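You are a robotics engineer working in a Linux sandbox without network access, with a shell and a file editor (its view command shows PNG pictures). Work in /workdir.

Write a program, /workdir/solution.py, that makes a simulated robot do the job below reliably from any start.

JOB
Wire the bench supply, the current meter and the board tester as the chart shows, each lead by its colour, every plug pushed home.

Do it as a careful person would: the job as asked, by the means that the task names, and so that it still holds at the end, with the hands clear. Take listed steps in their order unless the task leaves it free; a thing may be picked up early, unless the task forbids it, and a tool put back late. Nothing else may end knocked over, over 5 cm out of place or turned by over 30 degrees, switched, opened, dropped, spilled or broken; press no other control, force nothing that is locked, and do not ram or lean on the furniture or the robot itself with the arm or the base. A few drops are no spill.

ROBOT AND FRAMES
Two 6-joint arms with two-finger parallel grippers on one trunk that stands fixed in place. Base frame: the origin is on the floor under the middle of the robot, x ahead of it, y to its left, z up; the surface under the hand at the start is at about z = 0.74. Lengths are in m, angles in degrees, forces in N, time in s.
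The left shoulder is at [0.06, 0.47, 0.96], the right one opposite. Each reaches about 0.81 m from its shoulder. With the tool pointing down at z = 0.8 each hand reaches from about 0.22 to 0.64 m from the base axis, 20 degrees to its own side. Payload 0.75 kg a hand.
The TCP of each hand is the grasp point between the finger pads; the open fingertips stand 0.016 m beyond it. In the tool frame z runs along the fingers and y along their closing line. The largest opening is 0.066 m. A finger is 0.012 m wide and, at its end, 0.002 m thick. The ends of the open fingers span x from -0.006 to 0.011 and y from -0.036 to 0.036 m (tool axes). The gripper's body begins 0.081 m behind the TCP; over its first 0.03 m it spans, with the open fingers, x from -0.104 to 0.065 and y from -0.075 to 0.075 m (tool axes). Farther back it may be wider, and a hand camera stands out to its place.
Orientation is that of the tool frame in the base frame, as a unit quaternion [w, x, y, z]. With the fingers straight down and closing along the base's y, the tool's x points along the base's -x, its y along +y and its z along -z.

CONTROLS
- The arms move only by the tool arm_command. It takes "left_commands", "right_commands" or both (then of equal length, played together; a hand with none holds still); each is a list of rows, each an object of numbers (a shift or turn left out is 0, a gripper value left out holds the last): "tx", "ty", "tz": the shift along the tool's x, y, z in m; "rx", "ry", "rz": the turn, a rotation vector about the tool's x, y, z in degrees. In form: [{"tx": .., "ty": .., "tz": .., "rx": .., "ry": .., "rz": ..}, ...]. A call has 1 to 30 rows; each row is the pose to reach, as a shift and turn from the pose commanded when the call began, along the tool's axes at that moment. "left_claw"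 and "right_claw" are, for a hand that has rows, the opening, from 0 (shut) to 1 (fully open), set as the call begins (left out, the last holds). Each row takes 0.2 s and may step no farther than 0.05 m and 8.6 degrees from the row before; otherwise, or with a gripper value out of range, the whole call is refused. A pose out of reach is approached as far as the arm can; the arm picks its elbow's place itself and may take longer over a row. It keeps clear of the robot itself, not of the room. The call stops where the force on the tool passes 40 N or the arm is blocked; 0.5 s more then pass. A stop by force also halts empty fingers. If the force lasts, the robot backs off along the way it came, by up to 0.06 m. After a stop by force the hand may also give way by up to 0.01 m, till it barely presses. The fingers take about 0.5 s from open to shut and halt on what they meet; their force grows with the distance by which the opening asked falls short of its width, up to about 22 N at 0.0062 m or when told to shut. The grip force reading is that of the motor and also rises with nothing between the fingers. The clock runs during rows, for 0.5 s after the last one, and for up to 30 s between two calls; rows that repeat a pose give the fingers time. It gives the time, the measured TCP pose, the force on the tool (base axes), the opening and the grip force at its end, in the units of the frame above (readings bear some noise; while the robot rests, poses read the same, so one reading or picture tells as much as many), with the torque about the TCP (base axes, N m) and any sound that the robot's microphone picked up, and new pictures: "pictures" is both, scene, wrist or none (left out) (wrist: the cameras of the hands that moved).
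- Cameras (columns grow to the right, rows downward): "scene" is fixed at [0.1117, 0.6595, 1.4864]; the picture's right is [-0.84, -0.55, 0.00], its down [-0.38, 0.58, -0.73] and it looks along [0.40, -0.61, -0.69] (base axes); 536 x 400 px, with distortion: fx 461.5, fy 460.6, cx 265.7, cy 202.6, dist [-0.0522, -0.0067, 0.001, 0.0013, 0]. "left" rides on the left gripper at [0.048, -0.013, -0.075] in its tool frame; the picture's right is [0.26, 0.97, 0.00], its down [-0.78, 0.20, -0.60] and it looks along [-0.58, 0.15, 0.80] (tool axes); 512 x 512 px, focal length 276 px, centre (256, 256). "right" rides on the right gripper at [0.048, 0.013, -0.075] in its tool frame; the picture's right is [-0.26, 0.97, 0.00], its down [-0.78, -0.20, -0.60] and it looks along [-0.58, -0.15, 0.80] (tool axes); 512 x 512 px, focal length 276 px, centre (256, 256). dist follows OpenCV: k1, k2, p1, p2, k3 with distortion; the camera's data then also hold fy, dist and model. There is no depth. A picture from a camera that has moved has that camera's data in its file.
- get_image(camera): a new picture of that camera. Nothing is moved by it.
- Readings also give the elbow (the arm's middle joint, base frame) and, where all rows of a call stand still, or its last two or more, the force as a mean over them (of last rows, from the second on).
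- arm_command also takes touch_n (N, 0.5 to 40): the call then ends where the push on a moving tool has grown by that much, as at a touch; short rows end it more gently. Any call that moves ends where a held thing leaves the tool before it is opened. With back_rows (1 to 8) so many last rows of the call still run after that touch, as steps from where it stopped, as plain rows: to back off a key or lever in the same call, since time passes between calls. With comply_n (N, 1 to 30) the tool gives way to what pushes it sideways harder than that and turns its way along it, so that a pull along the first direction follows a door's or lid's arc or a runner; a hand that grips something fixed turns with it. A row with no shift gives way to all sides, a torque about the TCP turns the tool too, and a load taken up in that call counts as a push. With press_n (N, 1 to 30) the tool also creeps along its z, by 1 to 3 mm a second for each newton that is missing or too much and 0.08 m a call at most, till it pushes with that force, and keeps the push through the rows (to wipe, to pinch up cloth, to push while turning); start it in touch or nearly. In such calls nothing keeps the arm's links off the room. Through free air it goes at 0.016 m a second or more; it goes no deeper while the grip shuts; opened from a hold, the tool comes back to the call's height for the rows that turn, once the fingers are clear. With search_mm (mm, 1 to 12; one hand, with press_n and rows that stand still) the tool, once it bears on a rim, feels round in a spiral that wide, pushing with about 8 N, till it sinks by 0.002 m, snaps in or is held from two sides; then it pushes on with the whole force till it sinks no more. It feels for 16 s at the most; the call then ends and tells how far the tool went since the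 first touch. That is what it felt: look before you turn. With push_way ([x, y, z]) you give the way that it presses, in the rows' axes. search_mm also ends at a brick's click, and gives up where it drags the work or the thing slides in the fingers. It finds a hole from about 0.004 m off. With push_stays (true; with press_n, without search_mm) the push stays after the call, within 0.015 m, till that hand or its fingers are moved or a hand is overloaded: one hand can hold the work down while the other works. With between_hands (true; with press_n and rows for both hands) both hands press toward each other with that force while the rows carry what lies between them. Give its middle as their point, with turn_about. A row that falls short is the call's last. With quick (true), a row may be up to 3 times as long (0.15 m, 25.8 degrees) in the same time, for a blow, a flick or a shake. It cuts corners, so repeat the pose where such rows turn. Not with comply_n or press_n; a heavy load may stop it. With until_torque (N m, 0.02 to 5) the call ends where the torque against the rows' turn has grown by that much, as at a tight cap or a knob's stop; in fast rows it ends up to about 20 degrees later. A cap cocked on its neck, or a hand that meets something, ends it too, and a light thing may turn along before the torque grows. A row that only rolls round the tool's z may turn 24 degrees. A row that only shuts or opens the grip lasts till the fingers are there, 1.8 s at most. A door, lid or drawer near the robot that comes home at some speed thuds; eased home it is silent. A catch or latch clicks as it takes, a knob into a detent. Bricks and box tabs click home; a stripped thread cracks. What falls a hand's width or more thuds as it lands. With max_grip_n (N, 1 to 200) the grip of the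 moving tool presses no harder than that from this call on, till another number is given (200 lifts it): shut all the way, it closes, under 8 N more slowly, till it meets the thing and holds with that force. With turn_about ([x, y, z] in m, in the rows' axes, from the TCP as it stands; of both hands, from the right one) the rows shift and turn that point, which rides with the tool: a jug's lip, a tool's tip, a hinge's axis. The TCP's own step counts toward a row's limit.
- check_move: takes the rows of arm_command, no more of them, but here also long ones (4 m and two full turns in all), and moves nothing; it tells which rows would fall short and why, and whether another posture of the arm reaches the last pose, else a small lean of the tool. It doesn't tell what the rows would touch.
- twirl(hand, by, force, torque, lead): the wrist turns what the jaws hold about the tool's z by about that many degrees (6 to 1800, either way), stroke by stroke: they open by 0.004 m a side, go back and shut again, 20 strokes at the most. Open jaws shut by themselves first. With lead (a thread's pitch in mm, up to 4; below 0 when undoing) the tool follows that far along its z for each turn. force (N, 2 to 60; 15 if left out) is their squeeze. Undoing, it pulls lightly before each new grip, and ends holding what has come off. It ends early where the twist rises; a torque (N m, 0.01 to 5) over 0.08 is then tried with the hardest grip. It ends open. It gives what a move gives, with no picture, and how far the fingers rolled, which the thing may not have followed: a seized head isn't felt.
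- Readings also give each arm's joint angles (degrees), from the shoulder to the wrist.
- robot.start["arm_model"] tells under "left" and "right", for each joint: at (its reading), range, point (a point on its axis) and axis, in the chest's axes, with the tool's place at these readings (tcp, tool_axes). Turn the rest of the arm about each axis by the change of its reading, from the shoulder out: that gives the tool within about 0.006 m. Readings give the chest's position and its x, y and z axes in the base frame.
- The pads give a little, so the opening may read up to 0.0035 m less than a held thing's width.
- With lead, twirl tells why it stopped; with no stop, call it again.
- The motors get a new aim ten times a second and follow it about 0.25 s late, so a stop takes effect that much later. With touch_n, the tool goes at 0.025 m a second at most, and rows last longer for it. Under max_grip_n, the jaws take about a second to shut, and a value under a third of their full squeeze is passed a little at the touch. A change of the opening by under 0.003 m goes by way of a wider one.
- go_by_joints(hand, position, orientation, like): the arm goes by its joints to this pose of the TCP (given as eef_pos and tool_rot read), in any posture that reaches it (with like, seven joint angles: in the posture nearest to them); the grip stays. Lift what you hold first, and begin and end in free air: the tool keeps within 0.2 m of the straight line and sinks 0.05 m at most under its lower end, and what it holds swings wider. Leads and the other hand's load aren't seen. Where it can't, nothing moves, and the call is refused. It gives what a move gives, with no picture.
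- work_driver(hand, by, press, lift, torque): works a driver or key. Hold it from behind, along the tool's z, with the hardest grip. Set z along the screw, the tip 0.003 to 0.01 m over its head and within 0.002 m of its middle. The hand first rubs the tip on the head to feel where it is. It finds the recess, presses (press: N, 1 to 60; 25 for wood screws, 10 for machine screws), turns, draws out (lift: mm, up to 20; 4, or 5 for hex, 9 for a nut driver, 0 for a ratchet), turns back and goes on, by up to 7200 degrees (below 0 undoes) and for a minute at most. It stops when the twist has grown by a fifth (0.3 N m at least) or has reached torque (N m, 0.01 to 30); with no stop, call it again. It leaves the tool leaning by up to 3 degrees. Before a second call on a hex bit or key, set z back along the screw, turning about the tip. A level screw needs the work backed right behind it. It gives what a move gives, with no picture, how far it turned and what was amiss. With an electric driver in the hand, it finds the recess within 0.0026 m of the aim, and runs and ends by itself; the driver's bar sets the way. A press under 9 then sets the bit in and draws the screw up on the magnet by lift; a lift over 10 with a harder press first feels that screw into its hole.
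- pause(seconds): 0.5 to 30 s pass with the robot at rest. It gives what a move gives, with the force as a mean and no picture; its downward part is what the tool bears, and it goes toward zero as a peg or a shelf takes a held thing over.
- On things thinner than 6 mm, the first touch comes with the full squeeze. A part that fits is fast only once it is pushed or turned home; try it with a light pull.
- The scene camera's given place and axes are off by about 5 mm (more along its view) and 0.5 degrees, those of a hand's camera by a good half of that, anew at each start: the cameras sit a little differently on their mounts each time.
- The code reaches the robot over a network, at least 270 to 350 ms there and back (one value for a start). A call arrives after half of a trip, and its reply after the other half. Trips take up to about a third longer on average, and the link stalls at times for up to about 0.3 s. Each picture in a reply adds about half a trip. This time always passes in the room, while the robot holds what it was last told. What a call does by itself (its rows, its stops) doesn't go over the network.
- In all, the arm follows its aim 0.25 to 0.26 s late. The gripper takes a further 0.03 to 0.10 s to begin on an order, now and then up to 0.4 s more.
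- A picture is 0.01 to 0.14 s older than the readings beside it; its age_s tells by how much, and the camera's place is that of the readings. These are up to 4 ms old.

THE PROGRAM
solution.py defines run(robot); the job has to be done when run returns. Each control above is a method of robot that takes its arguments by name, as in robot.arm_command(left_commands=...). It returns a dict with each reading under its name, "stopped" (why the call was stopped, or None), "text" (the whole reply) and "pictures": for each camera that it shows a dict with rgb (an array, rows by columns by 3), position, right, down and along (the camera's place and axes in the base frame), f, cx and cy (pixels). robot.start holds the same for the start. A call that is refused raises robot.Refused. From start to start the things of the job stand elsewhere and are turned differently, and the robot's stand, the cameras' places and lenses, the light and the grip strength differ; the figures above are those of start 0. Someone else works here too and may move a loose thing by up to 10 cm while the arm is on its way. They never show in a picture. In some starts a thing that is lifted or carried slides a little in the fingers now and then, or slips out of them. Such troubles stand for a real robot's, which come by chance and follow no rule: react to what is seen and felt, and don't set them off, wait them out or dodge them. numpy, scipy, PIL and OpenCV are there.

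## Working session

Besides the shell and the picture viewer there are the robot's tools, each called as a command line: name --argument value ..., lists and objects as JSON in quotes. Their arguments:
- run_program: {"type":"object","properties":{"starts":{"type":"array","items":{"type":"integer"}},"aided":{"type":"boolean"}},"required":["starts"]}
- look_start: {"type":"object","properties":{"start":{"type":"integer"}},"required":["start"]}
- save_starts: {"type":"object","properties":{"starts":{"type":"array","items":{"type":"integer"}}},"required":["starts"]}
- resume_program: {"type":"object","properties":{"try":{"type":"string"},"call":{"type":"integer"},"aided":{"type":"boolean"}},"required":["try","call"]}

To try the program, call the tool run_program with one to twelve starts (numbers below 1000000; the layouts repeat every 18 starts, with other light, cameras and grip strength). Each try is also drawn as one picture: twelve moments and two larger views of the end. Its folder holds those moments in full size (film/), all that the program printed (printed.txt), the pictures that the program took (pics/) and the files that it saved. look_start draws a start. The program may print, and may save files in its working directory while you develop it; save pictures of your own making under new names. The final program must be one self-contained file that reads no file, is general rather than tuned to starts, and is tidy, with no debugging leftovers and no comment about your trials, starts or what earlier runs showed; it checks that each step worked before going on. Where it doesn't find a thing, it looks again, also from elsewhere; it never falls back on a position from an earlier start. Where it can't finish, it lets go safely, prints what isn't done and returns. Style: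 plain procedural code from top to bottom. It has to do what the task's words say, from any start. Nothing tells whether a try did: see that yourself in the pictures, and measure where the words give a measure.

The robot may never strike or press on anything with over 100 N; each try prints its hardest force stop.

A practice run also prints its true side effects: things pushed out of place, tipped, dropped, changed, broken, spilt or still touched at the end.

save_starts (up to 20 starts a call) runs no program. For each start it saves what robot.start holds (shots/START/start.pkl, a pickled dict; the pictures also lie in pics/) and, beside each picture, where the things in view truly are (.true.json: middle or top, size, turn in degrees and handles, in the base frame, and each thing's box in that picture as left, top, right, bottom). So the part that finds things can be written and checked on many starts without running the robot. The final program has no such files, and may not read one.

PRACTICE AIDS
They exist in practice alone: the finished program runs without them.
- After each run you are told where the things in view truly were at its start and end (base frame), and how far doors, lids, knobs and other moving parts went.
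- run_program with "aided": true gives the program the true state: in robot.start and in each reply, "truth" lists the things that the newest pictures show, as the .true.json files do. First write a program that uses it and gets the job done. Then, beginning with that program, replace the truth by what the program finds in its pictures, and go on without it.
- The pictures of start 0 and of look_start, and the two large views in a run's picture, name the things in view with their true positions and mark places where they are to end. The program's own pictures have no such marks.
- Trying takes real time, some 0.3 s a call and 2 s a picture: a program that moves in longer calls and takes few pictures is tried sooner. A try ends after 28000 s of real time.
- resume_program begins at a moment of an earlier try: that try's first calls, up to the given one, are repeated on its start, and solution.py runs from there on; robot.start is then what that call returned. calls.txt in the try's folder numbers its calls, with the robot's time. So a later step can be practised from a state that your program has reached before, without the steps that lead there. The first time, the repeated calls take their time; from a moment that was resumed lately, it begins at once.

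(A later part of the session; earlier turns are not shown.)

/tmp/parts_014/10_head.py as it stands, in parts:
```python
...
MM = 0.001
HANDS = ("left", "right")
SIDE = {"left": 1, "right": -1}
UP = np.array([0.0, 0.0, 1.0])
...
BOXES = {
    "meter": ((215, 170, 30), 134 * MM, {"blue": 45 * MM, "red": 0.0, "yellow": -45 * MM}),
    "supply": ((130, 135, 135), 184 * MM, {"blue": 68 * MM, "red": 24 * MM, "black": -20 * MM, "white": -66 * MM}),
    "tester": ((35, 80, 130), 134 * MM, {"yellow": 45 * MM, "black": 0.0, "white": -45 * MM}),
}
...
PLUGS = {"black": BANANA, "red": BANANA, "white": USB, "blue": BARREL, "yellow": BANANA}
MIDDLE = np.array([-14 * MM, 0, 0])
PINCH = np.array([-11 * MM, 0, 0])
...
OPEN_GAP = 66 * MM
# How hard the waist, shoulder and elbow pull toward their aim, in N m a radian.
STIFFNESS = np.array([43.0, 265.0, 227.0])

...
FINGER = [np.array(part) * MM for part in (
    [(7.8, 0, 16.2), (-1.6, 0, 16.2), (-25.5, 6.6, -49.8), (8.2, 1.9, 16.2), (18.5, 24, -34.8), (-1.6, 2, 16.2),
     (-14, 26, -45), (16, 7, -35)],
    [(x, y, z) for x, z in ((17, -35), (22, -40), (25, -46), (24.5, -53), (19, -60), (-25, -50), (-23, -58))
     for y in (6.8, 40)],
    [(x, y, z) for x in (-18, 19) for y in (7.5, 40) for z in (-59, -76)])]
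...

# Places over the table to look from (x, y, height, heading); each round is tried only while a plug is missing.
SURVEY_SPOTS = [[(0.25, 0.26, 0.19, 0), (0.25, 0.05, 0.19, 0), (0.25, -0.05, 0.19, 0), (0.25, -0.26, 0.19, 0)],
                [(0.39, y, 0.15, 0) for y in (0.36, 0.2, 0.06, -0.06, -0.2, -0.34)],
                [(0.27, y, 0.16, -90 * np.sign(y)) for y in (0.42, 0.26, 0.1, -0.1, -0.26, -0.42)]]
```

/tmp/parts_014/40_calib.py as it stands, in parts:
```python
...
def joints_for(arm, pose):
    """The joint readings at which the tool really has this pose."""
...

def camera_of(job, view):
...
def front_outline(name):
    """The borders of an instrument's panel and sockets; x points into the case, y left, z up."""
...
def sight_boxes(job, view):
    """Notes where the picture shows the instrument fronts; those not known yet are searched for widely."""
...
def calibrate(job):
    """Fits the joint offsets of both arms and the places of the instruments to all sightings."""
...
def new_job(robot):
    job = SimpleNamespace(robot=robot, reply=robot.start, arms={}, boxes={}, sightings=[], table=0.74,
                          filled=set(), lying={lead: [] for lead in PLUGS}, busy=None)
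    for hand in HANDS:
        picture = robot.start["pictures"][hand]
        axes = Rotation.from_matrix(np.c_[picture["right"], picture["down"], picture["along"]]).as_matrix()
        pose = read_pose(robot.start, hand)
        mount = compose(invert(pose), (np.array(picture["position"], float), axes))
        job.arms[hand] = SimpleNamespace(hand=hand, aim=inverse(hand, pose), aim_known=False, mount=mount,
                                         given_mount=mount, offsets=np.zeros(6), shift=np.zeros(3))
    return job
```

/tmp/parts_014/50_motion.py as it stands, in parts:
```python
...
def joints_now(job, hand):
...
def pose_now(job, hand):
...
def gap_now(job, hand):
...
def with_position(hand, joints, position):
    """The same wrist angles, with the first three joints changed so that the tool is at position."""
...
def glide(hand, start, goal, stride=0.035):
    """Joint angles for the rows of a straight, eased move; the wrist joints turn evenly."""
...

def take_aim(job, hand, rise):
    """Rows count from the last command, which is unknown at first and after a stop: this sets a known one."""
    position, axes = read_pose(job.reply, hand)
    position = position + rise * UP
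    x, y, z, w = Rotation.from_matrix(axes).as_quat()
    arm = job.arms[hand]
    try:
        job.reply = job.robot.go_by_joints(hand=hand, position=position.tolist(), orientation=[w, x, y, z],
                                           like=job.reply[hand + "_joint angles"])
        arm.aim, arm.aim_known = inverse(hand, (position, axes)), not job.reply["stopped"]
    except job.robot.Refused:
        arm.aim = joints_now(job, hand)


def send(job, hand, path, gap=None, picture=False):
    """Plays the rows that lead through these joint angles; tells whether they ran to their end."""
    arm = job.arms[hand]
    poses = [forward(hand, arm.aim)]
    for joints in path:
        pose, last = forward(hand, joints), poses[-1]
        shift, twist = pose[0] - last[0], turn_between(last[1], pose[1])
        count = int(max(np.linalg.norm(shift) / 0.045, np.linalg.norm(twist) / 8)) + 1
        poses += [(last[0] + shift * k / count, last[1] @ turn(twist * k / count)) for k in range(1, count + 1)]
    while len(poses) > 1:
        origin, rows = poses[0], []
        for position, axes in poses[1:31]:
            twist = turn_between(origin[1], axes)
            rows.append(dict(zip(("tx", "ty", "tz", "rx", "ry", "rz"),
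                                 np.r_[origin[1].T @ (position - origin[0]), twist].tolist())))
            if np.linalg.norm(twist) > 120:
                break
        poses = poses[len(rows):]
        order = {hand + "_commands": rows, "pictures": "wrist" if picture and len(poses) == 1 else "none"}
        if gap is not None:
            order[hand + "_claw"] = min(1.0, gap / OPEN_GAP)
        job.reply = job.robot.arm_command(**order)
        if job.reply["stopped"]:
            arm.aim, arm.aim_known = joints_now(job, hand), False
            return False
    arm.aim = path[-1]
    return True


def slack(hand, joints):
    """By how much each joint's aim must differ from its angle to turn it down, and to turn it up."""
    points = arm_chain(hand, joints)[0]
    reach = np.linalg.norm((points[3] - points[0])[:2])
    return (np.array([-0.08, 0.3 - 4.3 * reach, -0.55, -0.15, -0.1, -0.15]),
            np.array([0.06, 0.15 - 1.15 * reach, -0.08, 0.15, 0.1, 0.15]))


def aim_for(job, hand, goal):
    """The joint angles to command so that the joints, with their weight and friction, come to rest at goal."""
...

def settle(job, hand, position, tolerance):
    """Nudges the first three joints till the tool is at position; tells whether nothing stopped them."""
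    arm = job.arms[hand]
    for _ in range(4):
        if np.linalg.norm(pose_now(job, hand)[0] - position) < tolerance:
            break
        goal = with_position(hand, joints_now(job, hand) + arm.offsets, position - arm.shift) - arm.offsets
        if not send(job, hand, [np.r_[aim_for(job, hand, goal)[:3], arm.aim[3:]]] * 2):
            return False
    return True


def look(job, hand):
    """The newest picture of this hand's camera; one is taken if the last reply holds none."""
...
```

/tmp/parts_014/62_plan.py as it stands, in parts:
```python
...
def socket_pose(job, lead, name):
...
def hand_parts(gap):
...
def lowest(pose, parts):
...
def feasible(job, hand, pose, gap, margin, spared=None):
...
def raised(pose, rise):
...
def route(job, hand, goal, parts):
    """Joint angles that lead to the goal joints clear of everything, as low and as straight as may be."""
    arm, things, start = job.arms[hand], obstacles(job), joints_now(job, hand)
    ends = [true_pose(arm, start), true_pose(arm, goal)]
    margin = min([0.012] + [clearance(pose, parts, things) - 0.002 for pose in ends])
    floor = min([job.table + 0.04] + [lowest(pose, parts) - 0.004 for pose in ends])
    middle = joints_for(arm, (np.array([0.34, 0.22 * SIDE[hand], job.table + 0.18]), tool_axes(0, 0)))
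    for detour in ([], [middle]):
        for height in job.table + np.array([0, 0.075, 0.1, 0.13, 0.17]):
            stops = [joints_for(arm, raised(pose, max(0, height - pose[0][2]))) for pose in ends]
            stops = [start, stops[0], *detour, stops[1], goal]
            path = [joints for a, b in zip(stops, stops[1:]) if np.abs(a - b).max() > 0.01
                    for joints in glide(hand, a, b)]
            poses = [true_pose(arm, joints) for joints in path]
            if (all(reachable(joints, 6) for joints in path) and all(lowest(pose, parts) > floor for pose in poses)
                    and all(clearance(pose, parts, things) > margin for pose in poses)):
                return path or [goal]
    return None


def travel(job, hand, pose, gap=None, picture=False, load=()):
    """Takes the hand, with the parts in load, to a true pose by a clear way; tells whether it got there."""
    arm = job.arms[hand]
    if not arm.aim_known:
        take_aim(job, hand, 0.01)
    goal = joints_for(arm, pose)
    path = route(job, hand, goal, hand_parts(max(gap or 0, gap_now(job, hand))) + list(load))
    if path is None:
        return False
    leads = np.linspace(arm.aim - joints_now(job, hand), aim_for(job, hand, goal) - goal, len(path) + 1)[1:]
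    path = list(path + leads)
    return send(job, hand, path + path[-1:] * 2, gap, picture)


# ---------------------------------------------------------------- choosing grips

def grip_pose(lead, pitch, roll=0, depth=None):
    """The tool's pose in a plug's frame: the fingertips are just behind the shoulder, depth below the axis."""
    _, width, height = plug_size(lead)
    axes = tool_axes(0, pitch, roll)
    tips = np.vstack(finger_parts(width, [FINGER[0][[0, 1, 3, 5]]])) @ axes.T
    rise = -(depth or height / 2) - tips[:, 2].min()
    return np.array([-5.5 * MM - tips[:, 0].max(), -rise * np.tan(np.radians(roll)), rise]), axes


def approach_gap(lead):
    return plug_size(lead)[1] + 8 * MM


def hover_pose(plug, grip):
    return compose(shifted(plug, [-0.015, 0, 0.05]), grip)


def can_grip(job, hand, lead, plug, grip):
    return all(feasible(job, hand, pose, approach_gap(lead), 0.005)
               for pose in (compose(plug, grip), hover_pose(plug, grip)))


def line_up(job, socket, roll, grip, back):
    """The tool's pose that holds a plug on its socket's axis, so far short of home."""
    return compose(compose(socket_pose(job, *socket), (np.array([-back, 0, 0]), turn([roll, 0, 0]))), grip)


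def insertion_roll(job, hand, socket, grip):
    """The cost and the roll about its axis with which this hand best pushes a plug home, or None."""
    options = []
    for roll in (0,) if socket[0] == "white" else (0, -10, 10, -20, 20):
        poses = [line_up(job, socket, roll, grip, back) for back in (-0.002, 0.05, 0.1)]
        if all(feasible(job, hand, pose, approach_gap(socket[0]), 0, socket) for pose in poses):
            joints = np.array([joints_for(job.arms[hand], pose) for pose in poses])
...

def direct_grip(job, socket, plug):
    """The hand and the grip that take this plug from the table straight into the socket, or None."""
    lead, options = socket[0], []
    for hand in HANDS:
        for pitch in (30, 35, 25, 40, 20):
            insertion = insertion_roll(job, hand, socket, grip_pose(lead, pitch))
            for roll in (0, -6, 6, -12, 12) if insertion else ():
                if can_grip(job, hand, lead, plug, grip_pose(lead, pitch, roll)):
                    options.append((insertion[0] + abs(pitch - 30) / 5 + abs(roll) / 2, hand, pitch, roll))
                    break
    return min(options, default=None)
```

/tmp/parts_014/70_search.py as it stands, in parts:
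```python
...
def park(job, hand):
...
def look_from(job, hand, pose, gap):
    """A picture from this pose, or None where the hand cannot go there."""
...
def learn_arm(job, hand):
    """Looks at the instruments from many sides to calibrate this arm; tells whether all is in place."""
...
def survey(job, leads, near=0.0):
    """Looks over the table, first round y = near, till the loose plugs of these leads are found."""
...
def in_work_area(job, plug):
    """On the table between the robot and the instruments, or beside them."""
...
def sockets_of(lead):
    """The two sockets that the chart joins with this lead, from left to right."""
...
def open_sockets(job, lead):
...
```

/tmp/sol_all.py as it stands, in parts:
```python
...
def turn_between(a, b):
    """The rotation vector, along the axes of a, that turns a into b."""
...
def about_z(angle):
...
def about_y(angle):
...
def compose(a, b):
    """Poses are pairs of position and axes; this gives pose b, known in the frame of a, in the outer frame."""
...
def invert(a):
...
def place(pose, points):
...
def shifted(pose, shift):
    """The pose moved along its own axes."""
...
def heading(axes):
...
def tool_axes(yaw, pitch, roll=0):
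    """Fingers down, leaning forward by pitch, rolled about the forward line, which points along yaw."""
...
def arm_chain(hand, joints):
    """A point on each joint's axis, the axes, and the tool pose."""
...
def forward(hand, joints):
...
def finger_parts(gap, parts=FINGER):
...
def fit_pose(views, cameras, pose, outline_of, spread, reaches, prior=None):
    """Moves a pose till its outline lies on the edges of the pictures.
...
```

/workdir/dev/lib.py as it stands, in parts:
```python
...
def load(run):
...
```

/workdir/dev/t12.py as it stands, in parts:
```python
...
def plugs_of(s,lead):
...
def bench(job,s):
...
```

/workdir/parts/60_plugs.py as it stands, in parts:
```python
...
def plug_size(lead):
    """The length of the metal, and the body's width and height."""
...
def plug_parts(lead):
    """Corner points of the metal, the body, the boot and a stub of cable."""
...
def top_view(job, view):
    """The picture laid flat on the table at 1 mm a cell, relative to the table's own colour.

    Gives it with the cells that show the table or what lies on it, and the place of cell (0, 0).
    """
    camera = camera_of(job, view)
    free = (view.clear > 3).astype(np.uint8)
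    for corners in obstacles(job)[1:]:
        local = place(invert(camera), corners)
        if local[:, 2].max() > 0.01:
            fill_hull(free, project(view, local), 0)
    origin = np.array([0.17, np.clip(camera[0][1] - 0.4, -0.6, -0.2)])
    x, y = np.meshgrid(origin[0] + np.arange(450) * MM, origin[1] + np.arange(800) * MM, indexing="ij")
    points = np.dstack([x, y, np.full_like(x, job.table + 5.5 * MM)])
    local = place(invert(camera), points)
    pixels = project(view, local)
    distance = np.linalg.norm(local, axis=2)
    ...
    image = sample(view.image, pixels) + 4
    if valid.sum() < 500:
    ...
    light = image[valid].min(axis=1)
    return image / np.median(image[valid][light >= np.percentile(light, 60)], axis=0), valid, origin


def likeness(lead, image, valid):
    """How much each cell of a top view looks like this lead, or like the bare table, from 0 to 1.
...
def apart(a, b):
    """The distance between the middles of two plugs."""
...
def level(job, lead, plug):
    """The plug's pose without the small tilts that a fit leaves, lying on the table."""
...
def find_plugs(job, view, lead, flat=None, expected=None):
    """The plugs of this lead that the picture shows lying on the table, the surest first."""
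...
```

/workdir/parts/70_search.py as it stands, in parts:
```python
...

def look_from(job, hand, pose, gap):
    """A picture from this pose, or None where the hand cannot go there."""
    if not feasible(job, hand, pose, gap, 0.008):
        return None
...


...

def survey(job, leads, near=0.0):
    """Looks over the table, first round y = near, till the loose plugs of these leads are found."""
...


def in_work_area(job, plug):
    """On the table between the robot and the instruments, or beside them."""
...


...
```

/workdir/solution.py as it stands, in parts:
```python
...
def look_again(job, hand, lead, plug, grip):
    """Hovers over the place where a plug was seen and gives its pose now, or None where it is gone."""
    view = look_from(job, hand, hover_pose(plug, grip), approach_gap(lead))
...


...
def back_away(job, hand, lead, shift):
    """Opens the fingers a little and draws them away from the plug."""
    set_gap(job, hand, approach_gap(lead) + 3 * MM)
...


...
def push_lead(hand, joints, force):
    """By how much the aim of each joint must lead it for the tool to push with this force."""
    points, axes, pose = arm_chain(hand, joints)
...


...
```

```bash
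cd /workdir && python3 - <<'E'
import re
def sub(f,a,b,n=1):
    s=open(f).read();assert s.count(a)>=1,(f,a);open(f,'w').write(s.replace(a,b) if n==0 else s.replace(a,b,n))
def cut(f,a,b,new):
    s=open(f).read();i=s.index(a);j=s.index(b,i) if b else len(s);open(f,'w').write(s[:i]+new+s[j:])
sub('parts/10_head.py','''# How hard the waist, shoulder and elbow pull toward their aim, in N m a radian.
STIFFNESS = np.array([43.0, 265.0, 227.0])''','''# How hard the joints pull toward their aim, in N m a radian.
STIFFNESS = np.array([66.0, 265.0, 227.0, 57.0, 100.0, 100.0])''')
sub('parts/10_head.py','''# Places over the table''','''# The part of the table that is searched: its corner and its size in cells of 1 mm.
AREA_CORNER, AREA_CELLS = np.array([0.17, -0.6]), (450, 1200)
# Places over the table''')
sub('parts/40_calib.py','''filled=set(), lying={lead: [] for lead in PLUGS}, busy=None)''','''filled=set(), snapped=set(), home=set(), lying={lead: [] for lead in PLUGS}, mistaken=[],
                          clutter=np.full(AREA_CELLS, 0.3, np.float32), busy=None, snaps=0)''')
sub('parts/40_calib.py','''shift=np.zeros(3))
    return job''','''shift=np.zeros(3), held=None)
    return job''')
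cut('parts/50_motion.py','def take_aim(','def send(','''def take_aim(job, hand):
    """Rows count from the last command, which is unknown at first and after a stop: this sets a known one."""
    arm, now = job.arms[hand], joints_now(job, hand)
    aim = now + np.mean(slack(hand, now), axis=0)
    position, axes = forward(hand, aim)
    x, y, z, w = Rotation.from_matrix(axes).as_quat()
    try:
        job.reply = job.robot.go_by_joints(hand=hand, position=position.tolist(), orientation=[w, x, y, z],
                                           like=job.reply[hand + "_joint angles"])
        arm.aim, arm.aim_known = aim, not job.reply["stopped"]
    except job.robot.Refused:
        arm.aim = now


''')
sub('parts/50_motion.py','''    arm = job.arms[hand]
    poses = [forward(hand, arm.aim)]''','''    arm = job.arms[hand]
    if not arm.aim_known:
        take_aim(job, hand)
    poses = [forward(hand, arm.aim)]''')
sub('parts/50_motion.py','''        if job.reply["stopped"]:
            arm.aim,''','''        job.snaps += "snap" in str(job.reply.get("heard"))
        if job.reply["stopped"]:
            arm.aim,''')
sub('parts/50_motion.py','0.3 - 4.3 * reach, -0.55,','0.3 - 4.3 * reach, -0.65,')
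cut('parts/50_motion.py','def go(','def settle(','''def arrived(job, hand, pose):
    """An arm that falls short of a pose also leaves its command there."""
    arm = job.arms[hand]
    arm.aim_known &= bool(np.linalg.norm(pose_now(job, hand)[0] - pose[0]) < 0.015)
    return arm.aim_known


def go(job, hand, pose, gap=None, picture=False, stride=0.035):
    """A straight move to a true pose of the tool; tells whether it got there."""
    arm = job.arms[hand]
    path = glide(hand, arm.aim, aim_for(job, hand, joints_for(arm, pose)), stride)
    return send(job, hand, path + path[-1:] * 2, gap, picture) and arrived(job, hand, pose)


def set_gap(job, hand, gap):
    if not job.arms[hand].aim_known:
        take_aim(job, hand)
    return send(job, hand, [job.arms[hand].aim] * 4, gap)


''')
sub('parts/60_plugs.py','''    origin = np.array([0.17, np.clip(camera[0][1] - 0.4, -0.6, -0.2)])
    x, y = np.meshgrid(origin[0] + np.arange(450) * MM, origin[1] + np.arange(800) * MM, indexing="ij")''','''    first = int(np.clip((camera[0][1] - AREA_CORNER[1]) / MM - 400, 0, AREA_CELLS[1] - 800))
    origin = AREA_CORNER + (0, first * MM)
    x, y = np.meshgrid(origin[0] + np.arange(AREA_CELLS[0]) * MM, origin[1] + np.arange(800) * MM, indexing="ij")''')
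sub('parts/60_plugs.py','''    return image / np.median(image[valid][light >= np.percentile(light, 60)], axis=0), valid, origin''','''    image /= np.median(image[valid][light >= np.percentile(light, 60)], axis=0)
    clutter = 1 - likeness("table", image, valid) + likeness("white", image, valid)
    job.clutter[:, first:first + 800][valid] = clutter[valid]
    return image, valid, origin''')
sub('parts/60_plugs.py','''    Gives it with the cells that show the table or what lies on it, and the place of cell (0, 0).
''','''    Gives it with the cells that show the table or what lies on it, and the place of cell (0, 0).
    What lies about is noted in the job's map of clutter.
''')
# planning
sub('parts/62_plan.py','''    middle = joints_for(arm, (np.array([0.34, 0.22 * SIDE[hand], job.table + 0.18]), tool_axes(0, 0)))
    for detour in ([], [middle]):''','''    detours = [[joints_for(arm, (np.array([0.35, y, job.table + 0.14]), tool_axes(0, 10)))]
               for y in ((ends[0][0][1] + ends[1][0][1]) / 2, 0.22 * SIDE[hand])]
    for detour in [[]] + detours:''')
cut('parts/62_plan.py','def travel(','# ---------------------------------------------------------------- choosing grips','''def travel(job, hand, pose, gap=None, picture=False, load=()):
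    """Takes the hand, with the parts in load, to a true pose by a clear way; tells whether it got there."""
    arm = job.arms[hand]
    if not arm.aim_known:
        take_aim(job, hand)
    goal = joints_for(arm, pose)
    path = route(job, hand, goal, hand_parts(max(gap or 0, gap_now(job, hand))) + list(load))
    if path is None:
        return False
    leads = np.linspace(arm.aim - joints_now(job, hand), aim_for(job, hand, goal) - goal, len(path) + 1)[1:]
    path = list(path + leads)
    return send(job, hand, path + path[-1:] * 2, gap, picture) and arrived(job, hand, pose)


''')
cut('parts/62_plan.py','def grip_pose(','def line_up(','''def grip_pose(lead, pitch, roll=0, depth=None):
    """The tool's pose in a plug's frame: the fingertips are just behind the shoulder, depth below the axis."""
    _, width, height = plug_size(lead)
    axes = tool_axes(0, pitch, roll)
    tips = np.vstack(finger_parts(width, [FINGER[0][[0, 1, 3, 5]]])) @ axes.T
    rise = -(depth or height / 2) - tips[:, 2].min()
    return np.array([-5.5 * MM - tips[:, 0].max(), -rise * np.tan(np.radians(roll)), rise]), axes


def grip_frame(grip):
    """The plug's axes once it has rolled to lie flat against the pads."""
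    return np.c_[(1, 0, 0), grip[1][:, 1], np.cross((1, 0, 0), grip[1][:, 1])]


def approach_gap(lead):
    return plug_size(lead)[1] + 8 * MM


def over_plug(plug, grip, rise, back=0.0):
    """The tool's pose on its way down to a grip."""
    return compose(shifted(plug, grip_frame(grip) @ (-back, 0, rise)), grip)


def hover_pose(plug, grip):
    return over_plug(plug, grip, 0.05, 0.015)


def can_grip(job, hand, lead, plug, grip, margin):
    return all(feasible(job, hand, pose, approach_gap(lead), margin)
               for pose in (compose(plug, grip), over_plug(plug, grip, 0.016), hover_pose(plug, grip)))


''')
cut('parts/62_plan.py','def direct_grip(',None,'''def direct_grip(job, socket, plug):
    """The hand and the grip that take this plug from the table straight into the socket, or None."""
    lead, options = socket[0], []
    for hand in HANDS:
        for pitch in (30, 35, 25, 40, 20):
            insertion = insertion_roll(job, hand, socket, grip_pose(lead, pitch))
            for roll in (0, -6, 6, -12, 12, -18, 18)[:5 if lead == "white" else 7] if insertion else ():
                grip = grip_pose(lead, pitch, roll)
                if can_grip(job, hand, lead, plug, grip, 0.006):
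                    cost = insertion[0] + abs(pitch - 30) / 5 + abs(roll) / 2
                    options.append(SimpleNamespace(cost=cost, hand=hand, grip=grip, direct=True))
                    break
    return min(options, key=lambda option: option.cost, default=None)


def lifting_grip(job, socket, plug, shallow):
    """The hand and the grip that at least lift this plug, or None; a shallow grip stays above the cables."""
    lead = socket[0]
    depth = plug_size(lead)[2] / 2 - 4 * MM * shallow
    hands = sorted(HANDS, key=lambda hand: -SIDE[hand] * (plug[0][1] + socket_pose(job, *socket)[0][1]))
    for margin in (0.006, 0.003):
        for roll in sorted(range(-36, 37, 4), key=abs):
            for hand in hands:
                for pitch in (15, 5, 25, 35, -10, 45):
                    grip = grip_pose(lead, pitch, roll, depth)
                    if can_grip(job, hand, lead, plug, grip, margin):
                        return SimpleNamespace(hand=hand, grip=grip, direct=False)
    return None
''')
sub('parts/70_search.py','feasible(job, hand, pose, gap, 0.008)','feasible(job, hand, pose, gap, margin)')
sub('parts/70_search.py','def look_from(job, hand, pose, gap):','def look_from(job, hand, pose, gap, margin=0.008):')
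cut('parts/70_search.py','def survey(','def in_work_area(','''def survey(job, leads, near):
    """Looks over the table, first round y = near, till the loose plugs of these leads are found."""
    seen = {lead: [] for lead in leads}
    for spots in SURVEY_SPOTS:
        for x, y, height, yaw in sorted(spots, key=lambda spot: abs(spot[1] - near)):
            missing = [lead for lead in leads
                       if sum(plug.sureness > 0.7 for plug in seen[lead]) < len(open_sockets(job, lead))]
            pose = np.array([x, y, job.table + height]), tool_axes(yaw, 0)
            view = missing and look_from(job, "left" if y > 0 else "right", pose, OPEN_GAP)
            if view:
                flat = top_view(job, view)
                for lead in missing:
                    plugs = [plug for plug in find_plugs(job, view, lead, flat) if in_work_area(job, plug.pose)]
                    for plug in plugs:
                        plug.sureness *= 0.7 ** sum(kind == lead and apart(pose, plug.pose) < 0.015
                                                    for kind, pose in job.mistaken)
                    plugs = sorted(seen[lead] + plugs, key=lambda plug: -plug.sureness)
                    seen[lead] = [plug for rank, plug in enumerate(plugs)
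                                  if all(apart(plug.pose, other.pose) > 0.02 for other in plugs[:rank])]
    for lead in leads:
        job.lying[lead] = [plug.pose for plug in seen[lead][:len(open_sockets(job, lead))]]


''')
E
cat > parts/80_work.py <<'E'


# ---------------------------------------------------------------- picking up and putting down

def look_again(job, hand, lead, plug, grip):
    """Hovers over the place where a plug was seen and gives its pose now, or None where it is gone."""
    view = look_from(job, hand, hover_pose(plug, grip), approach_gap(lead), 0.002)
    found = find_plugs(job, view, lead, expected=plug) if view else []
    best = max(found, key=lambda fit: fit.sureness - 3 * apart(fit.pose, plug), default=None)
    return best.pose if best and apart(best.pose, plug) < 0.12 else None


def holding(job, hand, lead):
    return -4 * MM < gap_now(job, hand) - plug_size(lead)[1] < 1.5 * MM


def load_of(job, hand, lead):
    return [place(job.arms[hand].held, part) for part in plug_parts(lead)]


def let_go(job, hand, lead):
    """Opens the fingers a little and draws them away from the plug."""
    set_gap(job, hand, approach_gap(lead) + 2 * MM)
    job.arms[hand].held = None
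    position, axes = pose_now(job, hand)
    upward = UP - axes[2, 1] * axes[:, 1]
    go(job, hand, (position + 0.032 * upward - 0.012 * axes[:, 2], axes), stride=0.02)


def close_on(job, hand, lead, plug, grip):
    """Shuts the fingers on a plug and notes its pose in the tool's frame; tells whether they hold it."""
    if not (set_gap(job, hand, 0.0) and holding(job, hand, lead)):
        return False
    position = compose(invert(plug), pose_now(job, hand))[0] @ grip_frame(grip) * (1, 0, 1)
    job.arms[hand].held = invert((position, grip_frame(grip).T @ grip[1]))
    return True


def pick_up(job, hand, lead, plug, grip):
    """Comes down on a plug that the hand hovers over, looks once more, grips and lifts it."""
    above = over_plug(plug, grip, 0.016)
    if not (go(job, hand, above, stride=0.015) and settle(job, hand, above[0], 0.8 * MM)):
        return False
    view = look(job, hand)
    fit = fit_plug(lead, view, camera_of(job, view), plug, (3, 2, 1, 1, 2, 4), ((0, 0),), lead == "white")
    plug = level(job, lead, fit.pose)
    return (fit.share > 0.4 and go(job, hand, over_plug(plug, grip, -2 * MM), stride=0.006)
            and close_on(job, hand, lead, plug, grip)
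            and go(job, hand, hover_pose(plug, grip), stride=0.02) and holding(job, hand, lead))


def carry(job, hand, lead, pose, rise, picture=False):
    """Takes the held plug over this tool pose and lowers it there; tells whether it is still held."""
    return (travel(job, hand, raised(pose, rise), load=load_of(job, hand, lead))
            and go(job, hand, pose, picture=picture, stride=0.015) and holding(job, hand, lead))


def measure_held(job, hand, lead):
    """Finds the plug's pose in the fingers with the hand camera; tells whether it could be made out."""
    arm, view = job.arms[hand], look(job, hand)
    for spread, starts, enough in (
            ((1.5, 0.5, 1, 2, 10, 1.5), [(0, tilt) for tilt in (0, -10, 10)], 0.7),
            ((4, 0.5, 3, 5, 25, 2), [(along, tilt) for along in (0, -6, 6) for tilt in (0, -15, 15, -35, 35)], 0.5)):
        fit = fit_plug(lead, view, arm.mount, arm.held, spread, starts, lead == "white", PINCH)
        if fit.share > enough and fit.count > 30:
            arm.held = fit.pose
            return True
    return False


def free_spots(job, socket, near):
    """Poses for a plug on the table before its socket, the barest and the nearest to y = near first."""
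    lead, front = socket[0], socket_pose(job, *socket)[0]
    outward = 1 if socket == sockets_of(lead)[0] else -1
    footprint = np.array([(x, y, 0) for x in range(-40, 17, 2) for y in range(-16, 17, 2)]) * MM
    spots = []
    for back in np.arange(0.08, 0.21, 0.015):
        for y in np.arange(min(near, front[1]) - 0.08, max(near, front[1]) + 0.08, 0.02):
            for yaw in (0, 30, 60, 85):
                plug = level(job, lead, (np.array([front[0] - back, y, 0]), about_z(yaw * outward)))
                cells = np.round((place(plug, footprint)[:, :2] - AREA_CORNER) / MM).astype(int)
                clutter = job.clutter[tuple(np.clip(cells, 0, np.subtract(AREA_CELLS, 1)).T)].mean()
                spots.append((25 * clutter + 8 * abs(y - front[1]) + 6 * abs(y - near) + 8 * abs(back - 0.11), plug))
    return [plug for _, plug in sorted(spots, key=lambda spot: spot[0])]


def put_down(job, hand, socket):
    """Lays the held plug where it can be gripped well, and notes where it lies."""
    lead, held = socket[0], job.arms[hand].held
    fingers = invert(held)[1][:, 2]
    pitch = np.clip(np.degrees(np.arctan2(fingers[0], -fingers[2])), -10, 45)
    parts = load_of(job, hand, lead) + finger_parts(gap_now(job, hand))
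    options = []
    for plug in free_spots(job, socket, pose_now(job, hand)[0][1]):
        axes = tool_axes(heading(plug[1]), pitch)
        pose = place(plug, MIDDLE) - axes @ place(held, MIDDLE), axes
        pose = raised(pose, job.table + 1 * MM - lowest(pose, parts))
        if all(feasible(job, hand, raised(pose, rise), approach_gap(lead), 0.012) for rise in (0, 0.04)):
            plan = direct_grip(job, socket, plug)
            options.append((len(options) / 5 + (plan.cost if plan else 100), plug, pose))
            if len(options) == 15:
                break
    laid = any(carry(job, hand, lead, pose, 0.035) and not job.lying[lead].append(plug) or not holding(job, hand, lead)
               for _, plug, pose in sorted(options, key=lambda option: option[0])[:3])
    if not laid or not holding(job, hand, lead):
        job.lying[lead] = []
    let_go(job, hand, lead)


# ---------------------------------------------------------------- pushing home

def push_lead(hand, joints, force):
    """By how much the aim of each joint must lead it for the tool to push with this force."""
    points, axes, pose = arm_chain(hand, joints)
    return np.degrees(np.cross(axes, pose[0] - points) @ force / STIFFNESS)


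def push(job, hand, socket, home, run_up=()):
    """Moves the held plug along its socket's axis toward the tool pose home; gives how deep its tip got.

    The joints are soft and stick, so the run-up keeps them all moving one way and corrects their aim
    at each of its stops. The force then grows only as the tip gets in, till the plug snaps home or stalls.
    """
    arm, length, way = job.arms[hand], plug_size(socket[0])[0], socket_pose(job, *socket)[1][:, 0]
    tip, snaps = place(arm.held, np.array([length, 0, 0])), job.snaps

    def lag(depth):
        return place(home, tip) + (depth - length) * way - place(pose_now(job, hand), tip)

    def on_axis(depth):
        return joints_for(arm, (home[0] + (depth - length) * way, home[1]))

    def correction(shift):
        now = joints_now(job, hand)
        return with_position(hand, now, forward(hand, now)[0] + shift) - now

    down, up = slack(hand, on_axis(0))
    lead, trim = np.where(on_axis(0) > on_axis(-5 * MM), up, down), np.zeros(6)
    for depth in run_up:
        if not send(job, hand, [on_axis(depth) + lead + trim] * 2):
            return -way @ lag(0)
        trim = np.clip(trim + 0.6 * correction(lag(depth)), -0.5, 0.5)
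    depth, force, stalls = -way @ lag(0), 0.0, 0
    for _ in range(25):
        goal, snapped = on_axis(depth + 2.5 * MM), job.snaps > snaps
        aim = goal + lead + trim + push_lead(hand, goal, force * way) + 0.5 * correction(lag(0)[2] * UP)
        if not send(job, hand, [aim] * 2):
            break
        gain, depth = -way @ lag(0) - depth, -way @ lag(0)
        most = np.interp(depth, (1 * MM, 3 * MM, 6 * MM), (2.5, 7, 16))
        most = min(most, 16 * 0.058 / np.linalg.norm(forward(hand, goal + push_lead(hand, goal, 16 * way))[0] - forward(hand, goal)[0]))
        stalls = stalls + 1 if gain < 0.3 * MM and force >= most - 0.5 else 0
        if snapped or stalls == 2 or depth > length + 4 * MM:
            break
        force = float(np.clip(force + 1.5 * (2 - gain / MM), 0, most))
    if arm.aim_known:
        now = joints_now(job, hand)
        send(job, hand, list(np.linspace(arm.aim, now + np.mean(slack(hand, now), axis=0), 6)[1:]))
    if job.snaps > snaps:
        job.snapped.add(socket)
    return depth


def insert(job, hand, socket):
    """Carries the held plug to its socket and pushes it in; tells whether it sticks there."""
    lead, arm = socket[0], job.arms[hand]
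    length, axis = plug_size(lead)[0], socket_pose(job, *socket)

    def lined_up(back):
        option = insertion_roll(job, hand, socket, invert(arm.held))
        return option and line_up(job, socket, option[1], invert(arm.held), back)

    if not (lined_up(0) and carry(job, hand, lead, lined_up(0.09), 0.02, picture=True) and measure_held(job, hand, lead)):
        return False
    for nudge in np.array([(0, 0, 0), (0, 0, 0.7), (0, 0, -0.7)]) * MM:
        if not (lined_up(0) and go(job, hand, lined_up(length + 0.024), picture=True, stride=0.015)
                and holding(job, hand, lead)):
            return False
        measure_held(job, hand, lead)
        sight_boxes(job, look(job, hand))
        calibrate(job)
        home = lined_up(0)
        if not home:
            return False
        push(job, hand, socket, (home[0] + nudge, home[1]), np.array([-13, -8.5, -4.5, -1.5]) * MM)
        if socket in job.snapped or not holding(job, hand, lead):
            return socket in job.snapped
        measure_held(job, hand, lead)
        seat = compose(invert(axis), compose(pose_now(job, hand), arm.held))
        if seat[0][0] + length > 5 * MM and np.linalg.norm(seat[0][1:]) < 2.5 * MM:
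            return True
        position, axes = pose_now(job, hand)
        go(job, hand, (position - 0.025 * axis[1][:, 0], axes), stride=0.01)
    return False


# ---------------------------------------------------------------- checking

def inspect(job, hand, socket):
    """The pose, counted from home, of the plug that sticks in this socket, or None where none is seen."""
    lead, name = socket
    outline, tip, pictures = front_outline(name), np.array([plug_size(lead)[0], 0, 0]), 0
    for yaw, pitch in ((-40, 15), (0, 20), (40, 20), (-40, 25), (-60, 30), (0, 35)):
        pose = compose(socket_pose(job, *socket), (MIDDLE, tool_axes(yaw * SIDE[hand], pitch)))
        view = pictures < 2 and look_from(job, hand, shifted(pose, [-0.008, 0, -0.062]), 0.04)
        if view:
            pictures += 1
            camera = camera_of(job, view)
            front = fit_pose([view], [camera], job.boxes[name], lambda *_: outline, (0.7, 0.7, 0.4, 0.1, 0.1, 0.2), (3, 2, 2))
            home = shifted(front.pose, [0, BOXES[name][2][lead], 0])
            fit = fit_plug(lead, view, camera, home, (8, 0.4, 0.3, 2 if lead == "white" else 15, 2, 2),
                           [(-back, 0) for back in (0, 3, 6, 9, 12)], pivot=np.zeros(3))
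            if fit.share < 0.5 and socket not in job.snapped:
                hanging = shifted(compose(home, ((2 * MM, 0, 0), about_y(-20))), -tip)
                fit = fit_plug(lead, view, camera, hanging, (3, 1, 1, 10, 15, 10),
                               [(0, tilt) for tilt in (-20, -10, 0, 10)], pivot=tip)
            if fit.share > (0.35 if socket in job.snapped else 0.5) and fit.count > 30:
                return compose(invert(home), fit.pose)
    return None


def grip_seated(job, hand, socket, seat):
    """Takes a fresh, deep grip on the plug that sticks in this socket; tells whether the fingers hold it."""
    lead, droop = socket[0], np.degrees(np.arcsin(seat[1][2, 0]))
    plug = compose(socket_pose(job, *socket), (seat[0], about_z(heading(seat[1])) @ about_y(-droop)))
    for roll in (0,) if lead == "white" else (0, -10, 10, -20, 20):
        for pitch in (30, 35, 40, 45):
            grip = grip_pose(lead, pitch - droop, roll, 0.011)
            pose = over_plug(plug, grip, 0, 2 * MM)
            above = raised(shifted(pose, (0, 0, -0.012)), 0.025)
            if all(feasible(job, hand, stop, approach_gap(lead), 0.001, socket) for stop in (pose, above)):
                return (travel(job, hand, above, approach_gap(lead)) and go(job, hand, pose, stride=0.012)
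                        and settle(job, hand, pose[0], 1 * MM) and close_on(job, hand, lead, plug, grip))
    return False


def make_fast(job, hand, socket):
    """Looks at a socket: a plug short of home is pushed on, one that hangs askew is taken out and laid down."""
    lead, length = socket[0], plug_size(socket[0])[0]
    job.home.discard(socket)
    for attempt in range(4):
        seat = inspect(job, hand, socket)
        if seat is None and socket not in job.snapped:
            job.filled.discard(socket)
            return
        job.filled.add(socket)
        back, way = -seat[0][0] if seat else 0.0, socket_pose(job, *socket)[1][:, 0]
        if back < 1 * MM and (socket in job.snapped or attempt > 0):
            job.home.add(socket)
            return
        if grip_seated(job, hand, socket, seat):
            position, axes = pose_now(job, hand)
            if seat[1][0, 0] < np.cos(np.radians(8)) or back > length - 2 * MM:
                job.filled.discard(socket)
                job.snapped.discard(socket)
                go(job, hand, (position - 0.05 * way, axes), stride=0.01)
                put_down(job, hand, socket)
                return
            push(job, hand, socket, (position + back * way, axes))
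        let_go(job, hand, lead)


# ---------------------------------------------------------------- the job

def plug_in(job, socket):
    """Finds a loose plug of this socket's lead and brings it home, trying anew after each mishap."""
    lead, near, missed = socket[0], socket_pose(job, *socket)[0][1], 0
    for _ in range(10):
        if not job.lying[lead]:
            survey(job, [lead], near)
        lying = job.lying[lead]
        if not lying:
            return
        lying.sort(key=lambda pose: pose[0][1], reverse=socket != sockets_of(lead)[0])
        shallow = missed % 3 == 2
        plan = (not shallow and direct_grip(job, socket, lying[-1])) or lifting_grip(job, socket, lying[-1], shallow)
        if not plan:
            return
        hand, believed = plan.hand, lying.pop()
        plug, near = look_again(job, hand, lead, believed, plan.grip), believed[0][1]
        if not plug:
            job.mistaken.append((lead, believed))
            lying.clear()
            continue
        lying[:] = [pose for pose in lying if apart(pose, plug) > 0.02] + [plug]
        if apart(plug, believed) > 0.015 or not can_grip(job, hand, lead, plug, plan.grip, 0.002):
            continue
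        if not pick_up(job, hand, lead, plug, plan.grip):
            missed += 1
            let_go(job, hand, lead)
            continue
        lying.pop()
        missed, sticks = 0, plan.direct and insert(job, hand, socket)
        if not sticks and holding(job, hand, lead):
            put_down(job, hand, socket)
            continue
        near = pose_now(job, hand)[0][1]
        let_go(job, hand, lead)
        make_fast(job, hand, socket)
        if socket in job.filled:
            return
        lying.clear()


def nearer_hand(job, socket):
    grip = grip_pose(socket[0], 30)
    return min(HANDS, key=lambda hand: (insertion_roll(job, hand, socket, grip) or (100,))[0]
               - SIDE[hand] * socket_pose(job, *socket)[0][1])


def wire(job):
    """Plugs in the leads that lie nearest to the instruments first, then checks every socket once more."""
    survey(job, list(PLUGS), -0.3)
    leads = sorted(PLUGS, key=lambda lead: -max([0] + [pose[0][0] for pose in job.lying[lead]]))
    for _ in range(3):
        for lead in leads:
            for socket in sorted(open_sockets(job, lead), key=lambda socket: socket[1] != "supply"):
                plug_in(job, socket)
        for socket in sorted(job.filled, key=lambda socket: socket_pose(job, *socket)[0][1]):
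            make_fast(job, nearer_hand(job, socket), socket)
        if len(job.home) == 2 * len(PLUGS):
            return
        for lead in leads:
            job.lying[lead] = []


def run(robot):
    job = new_job(robot)
    for hand in HANDS:
        park(job, hand)
    if all([learn_arm(job, hand) for hand in HANDS]) and len(job.boxes) == len(BOXES):
        wire(job)
    else:
        print("The three instruments could not all be made out.")
    park(job, job.busy)
    undone = [f"{lead} at the {name}" for lead in PLUGS for _, name in sockets_of(lead) if (lead, name) not in job.home]
    print("Not plugged home: " + ", ".join(undone) if undone else "All five leads are plugged home.")
E
cat > dev/wrap.py <<'E'


# ---- dev wrapper
import pickle as _pickle, traceback as _traceback, time as _time
class _Tap:
    def __init__(s, robot):
        s._r = robot; s.start = robot.start; s.Refused = robot.Refused; s.log = [dict(robot.start, call=('start', {}), tag='')]
    def __getattr__(s, name):
        f = getattr(s._r, name)
        def g(**kw):
            if len(s.log) > 1 and _JOB: s.log[-1]['aim'] = {h: a.aim.copy() for h, a in _JOB[0].arms.items()}
            try: r = f(**kw)
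            except s.Refused as e:
                _EV.append(f'{len(s.log)} REFUSED {name} {e}'); raise
            e = dict(r, call=(name, kw), tag=_STACK[-1] if _STACK else '')
            e['pictures'] = {k: dict(p, rgb=cv2.imencode('.png', p['rgb'])[1]) for k, p in r.get('pictures', {}).items()}
            if e['pictures'] and _JOB: e['state'] = _pickle.dumps(SimpleNamespace(arms=_JOB[0].arms, boxes=_JOB[0].boxes, table=_JOB[0].table, filled=_JOB[0].filled))
            if r.get('stopped') or r.get('heard'): _EV.append(f"{len(s.log)} {'  '*len(_STACK)}! {r.get('heard') or ''} {r.get('stopped') or ''}")
            s.log.append(e)
            return r
        return g
_JOB, _EV, _STACK, _TAP, _FITS = [], [], [], [], []
def _fmt(x):
    if isinstance(x, tuple) and len(x) == 2 and isinstance(x[1], np.ndarray) and x[1].shape == (3, 3):
        return '(%.1f,%.1f,%.1f h%.0f t%.0f)' % (*(x[0] / MM), heading(x[1]), np.degrees(np.arcsin(np.clip(x[1][2, 0], -1, 1))))
    if isinstance(x, (float, np.floating)): return '%.1f' % (x / MM)
    if isinstance(x, tuple) and isinstance(x[0], str): return '-'.join(x)
    if isinstance(x, list): return '[' + ' '.join(map(_fmt, x)) + ']'
    if isinstance(x, SimpleNamespace) and hasattr(x, 'grip'):
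        return '%s p%.0f r%.0f %s' % (x.hand, np.degrees(np.arcsin(x.grip[1][0, 2])), np.degrees(np.arcsin(x.grip[1][2, 1])), 'direct' if x.direct else 'FETCH')
    if isinstance(x, (SimpleNamespace, np.ndarray)): return ''
    return str(x)
def _trace(name, args=(), extra=None, quiet=False):
    f = globals()[name]
    def g(*a, **k):
        if quiet and _STACK[-1:] != ['plug_in']: return f(*a, **k)
        n, at, nf = len(_TAP[0].log), len(_EV), len(_FITS)
        head = f"{n} {'  '*len(_STACK)}{name} {' '.join(_fmt(a[i]) for i in args)}"
        _EV.append(head); _STACK.append(name)
        before = a[0].arms[a[1]].held if name == 'measure_held' else None
        try: r = f(*a, **k)
        finally: _STACK.pop()
        fits = ' '.join('%d/%.2f' % x for x in _FITS[nf:][-4:]) if name in ('look_again', 'pick_up', 'measure_held', 'inspect') else ''
        _EV[at] = f"{head} -> {_fmt(r)} {fits} {extra(a, before) if extra else ''}"
        return r
    globals()[name] = g
def _held(a, before):
    m = compose(invert(shifted(before, PINCH)), shifted(a[0].arms[a[1]].held, PINCH))
    return f"{(m[0] / MM).round(1)} {turn_between(np.eye(3), m[1]).round(1)}"
_fit_plug = fit_plug
def fit_plug(*a, **k):
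    r = _fit_plug(*a, **k); _FITS.append((r.count, r.share)); return r
for _n, _a in (('learn_arm', (1,)), ('look_again', (1, 3)), ('pick_up', ()), ('put_down', ()), ('push', ()), ('insert', ()), ('inspect', (2,)),
               ('grip_seated', ()), ('make_fast', ()), ('plug_in', (1,))): _trace(_n, _a)
_trace('survey', (1,), lambda a, _: ' '.join(_fmt(a[0].lying[l]) for l in a[1]))
_trace('measure_held', (), _held)
_trace('close_on', (), lambda a, _: 'gap %.1f off %s' % (gap_now(a[0], a[1]) / MM, ((compose(invert(a[3]), pose_now(a[0], a[1]))[0] - a[4][0]) / MM).round(1)))
_trace('direct_grip', quiet=True); _trace('lifting_grip', quiet=True)
def _moan(name):
    f = globals()[name]
    def g(*a, **k):
        r = f(*a, **k)
        if not r: _EV.append(f"{len(_TAP[0].log)} {'  '*len(_STACK)}! {name} failed {_fmt(a[2]) if name == 'arrived' else ''} at {_fmt(pose_now(a[0], a[1]))}")
        return r
    globals()[name] = g
_moan('route'); _moan('arrived')
_run, _new_job = run, new_job
def new_job(robot):
    _JOB[:] = [_new_job(robot)]
    return _JOB[0]
def run(robot):
    tap = _Tap(robot); _TAP[:] = [tap]
    try:
        _run(tap)
    except Exception:
        print(_traceback.format_exc()[-1500:])
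    finally:
        open('events.txt', 'w').write('\n'.join(_EV) + '\n')
        if _JOB: tap.log[-1]['aim'] = {h: a.aim.copy() for h, a in _JOB[0].arms.items()}
        _pickle.dump(tap.log, open('log.pkl', 'wb'))
        if _JOB:
            print('snapped', len(_JOB[0].snapped), 'calls', len(tap.log), 'cpu', round(_time.process_time()))
            _JOB[0].robot = _JOB[0].reply = None; _pickle.dump(_JOB[0], open('job.pkl', 'wb'))
E
python3 dev/build.py && python3 - <<'E'
import sys; sys.path.insert(0,'/workdir/dev')
from lib import *
from t12 import *
import time
S0=pickle.load(open('/workdir/shots/0/start.pkl','rb'));job=new_job(SimpleNamespace(start=S0))
for s in (0,2,6,8,10,12,16):
    bench(job,s);out=[]
    for lead in PLUGS:
        for sock,plug in zip(sockets_of(lead),plugs_of(s,lead)):
            if not direct_grip(job,sock,plug):
                t=time.time();x=lifting_grip(job,sock,plug,False)
                out.append((sock,x and '%s p%.0f r%.0f'%(x.hand, np.degrees(np.arcsin(x.grip[1][0, 2])), np.degrees(np.arcsin(x.grip[1][2, 1]))),round(time.time()-t,2)))
    print(s,out)
t=time.time();F=free_spots(job,('black','supply'),.1);print(len(F),time.time()-t)
print([(so,nearer_hand(job,so)) for l in PLUGS for so in sockets_of(l)])
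E
```

```text
0 [(('black', 'supply'), 'left p15 r-24', 0.04)]
2 [(('black', 'supply'), 'left p-10 r-24', 0.03)]
6 [(('red', 'meter'), 'left p5 r0', 0.0), (('red', 'supply'), 'left p-10 r24', 0.03)]
8 [(('black', 'tester'), 'right p15 r24', 0.04)]
10 [(('yellow', 'meter'), 'left p5 r24', 0.03), (('yellow', 'tester'), 'right p15 r-24', 0.04)]
12 [(('black', 'tester'), 'right p-10 r36', 0.05), (('white', 'supply'), 'right p15 r-24', 0.03)]
16 [(('black', 'supply'), 'left p5 r-20', 0.03), (('black', 'tester'), 'right p35 r24', 0.03)]
540 0.026006221771240234
[(('black', 'supply'), 'right'), (('black', 'tester'), 'right'), (('red', 'meter'), 'left'), (('red', 'supply'), 'left'), (('white', 'supply'), 'right'), (('white', 'tester'), 'right'), (('blue', 'meter'), 'left'), (('blue', 'supply'), 'left'), (('yellow', 'meter'), 'left'), (('yellow', 'tester'), 'right')]
```

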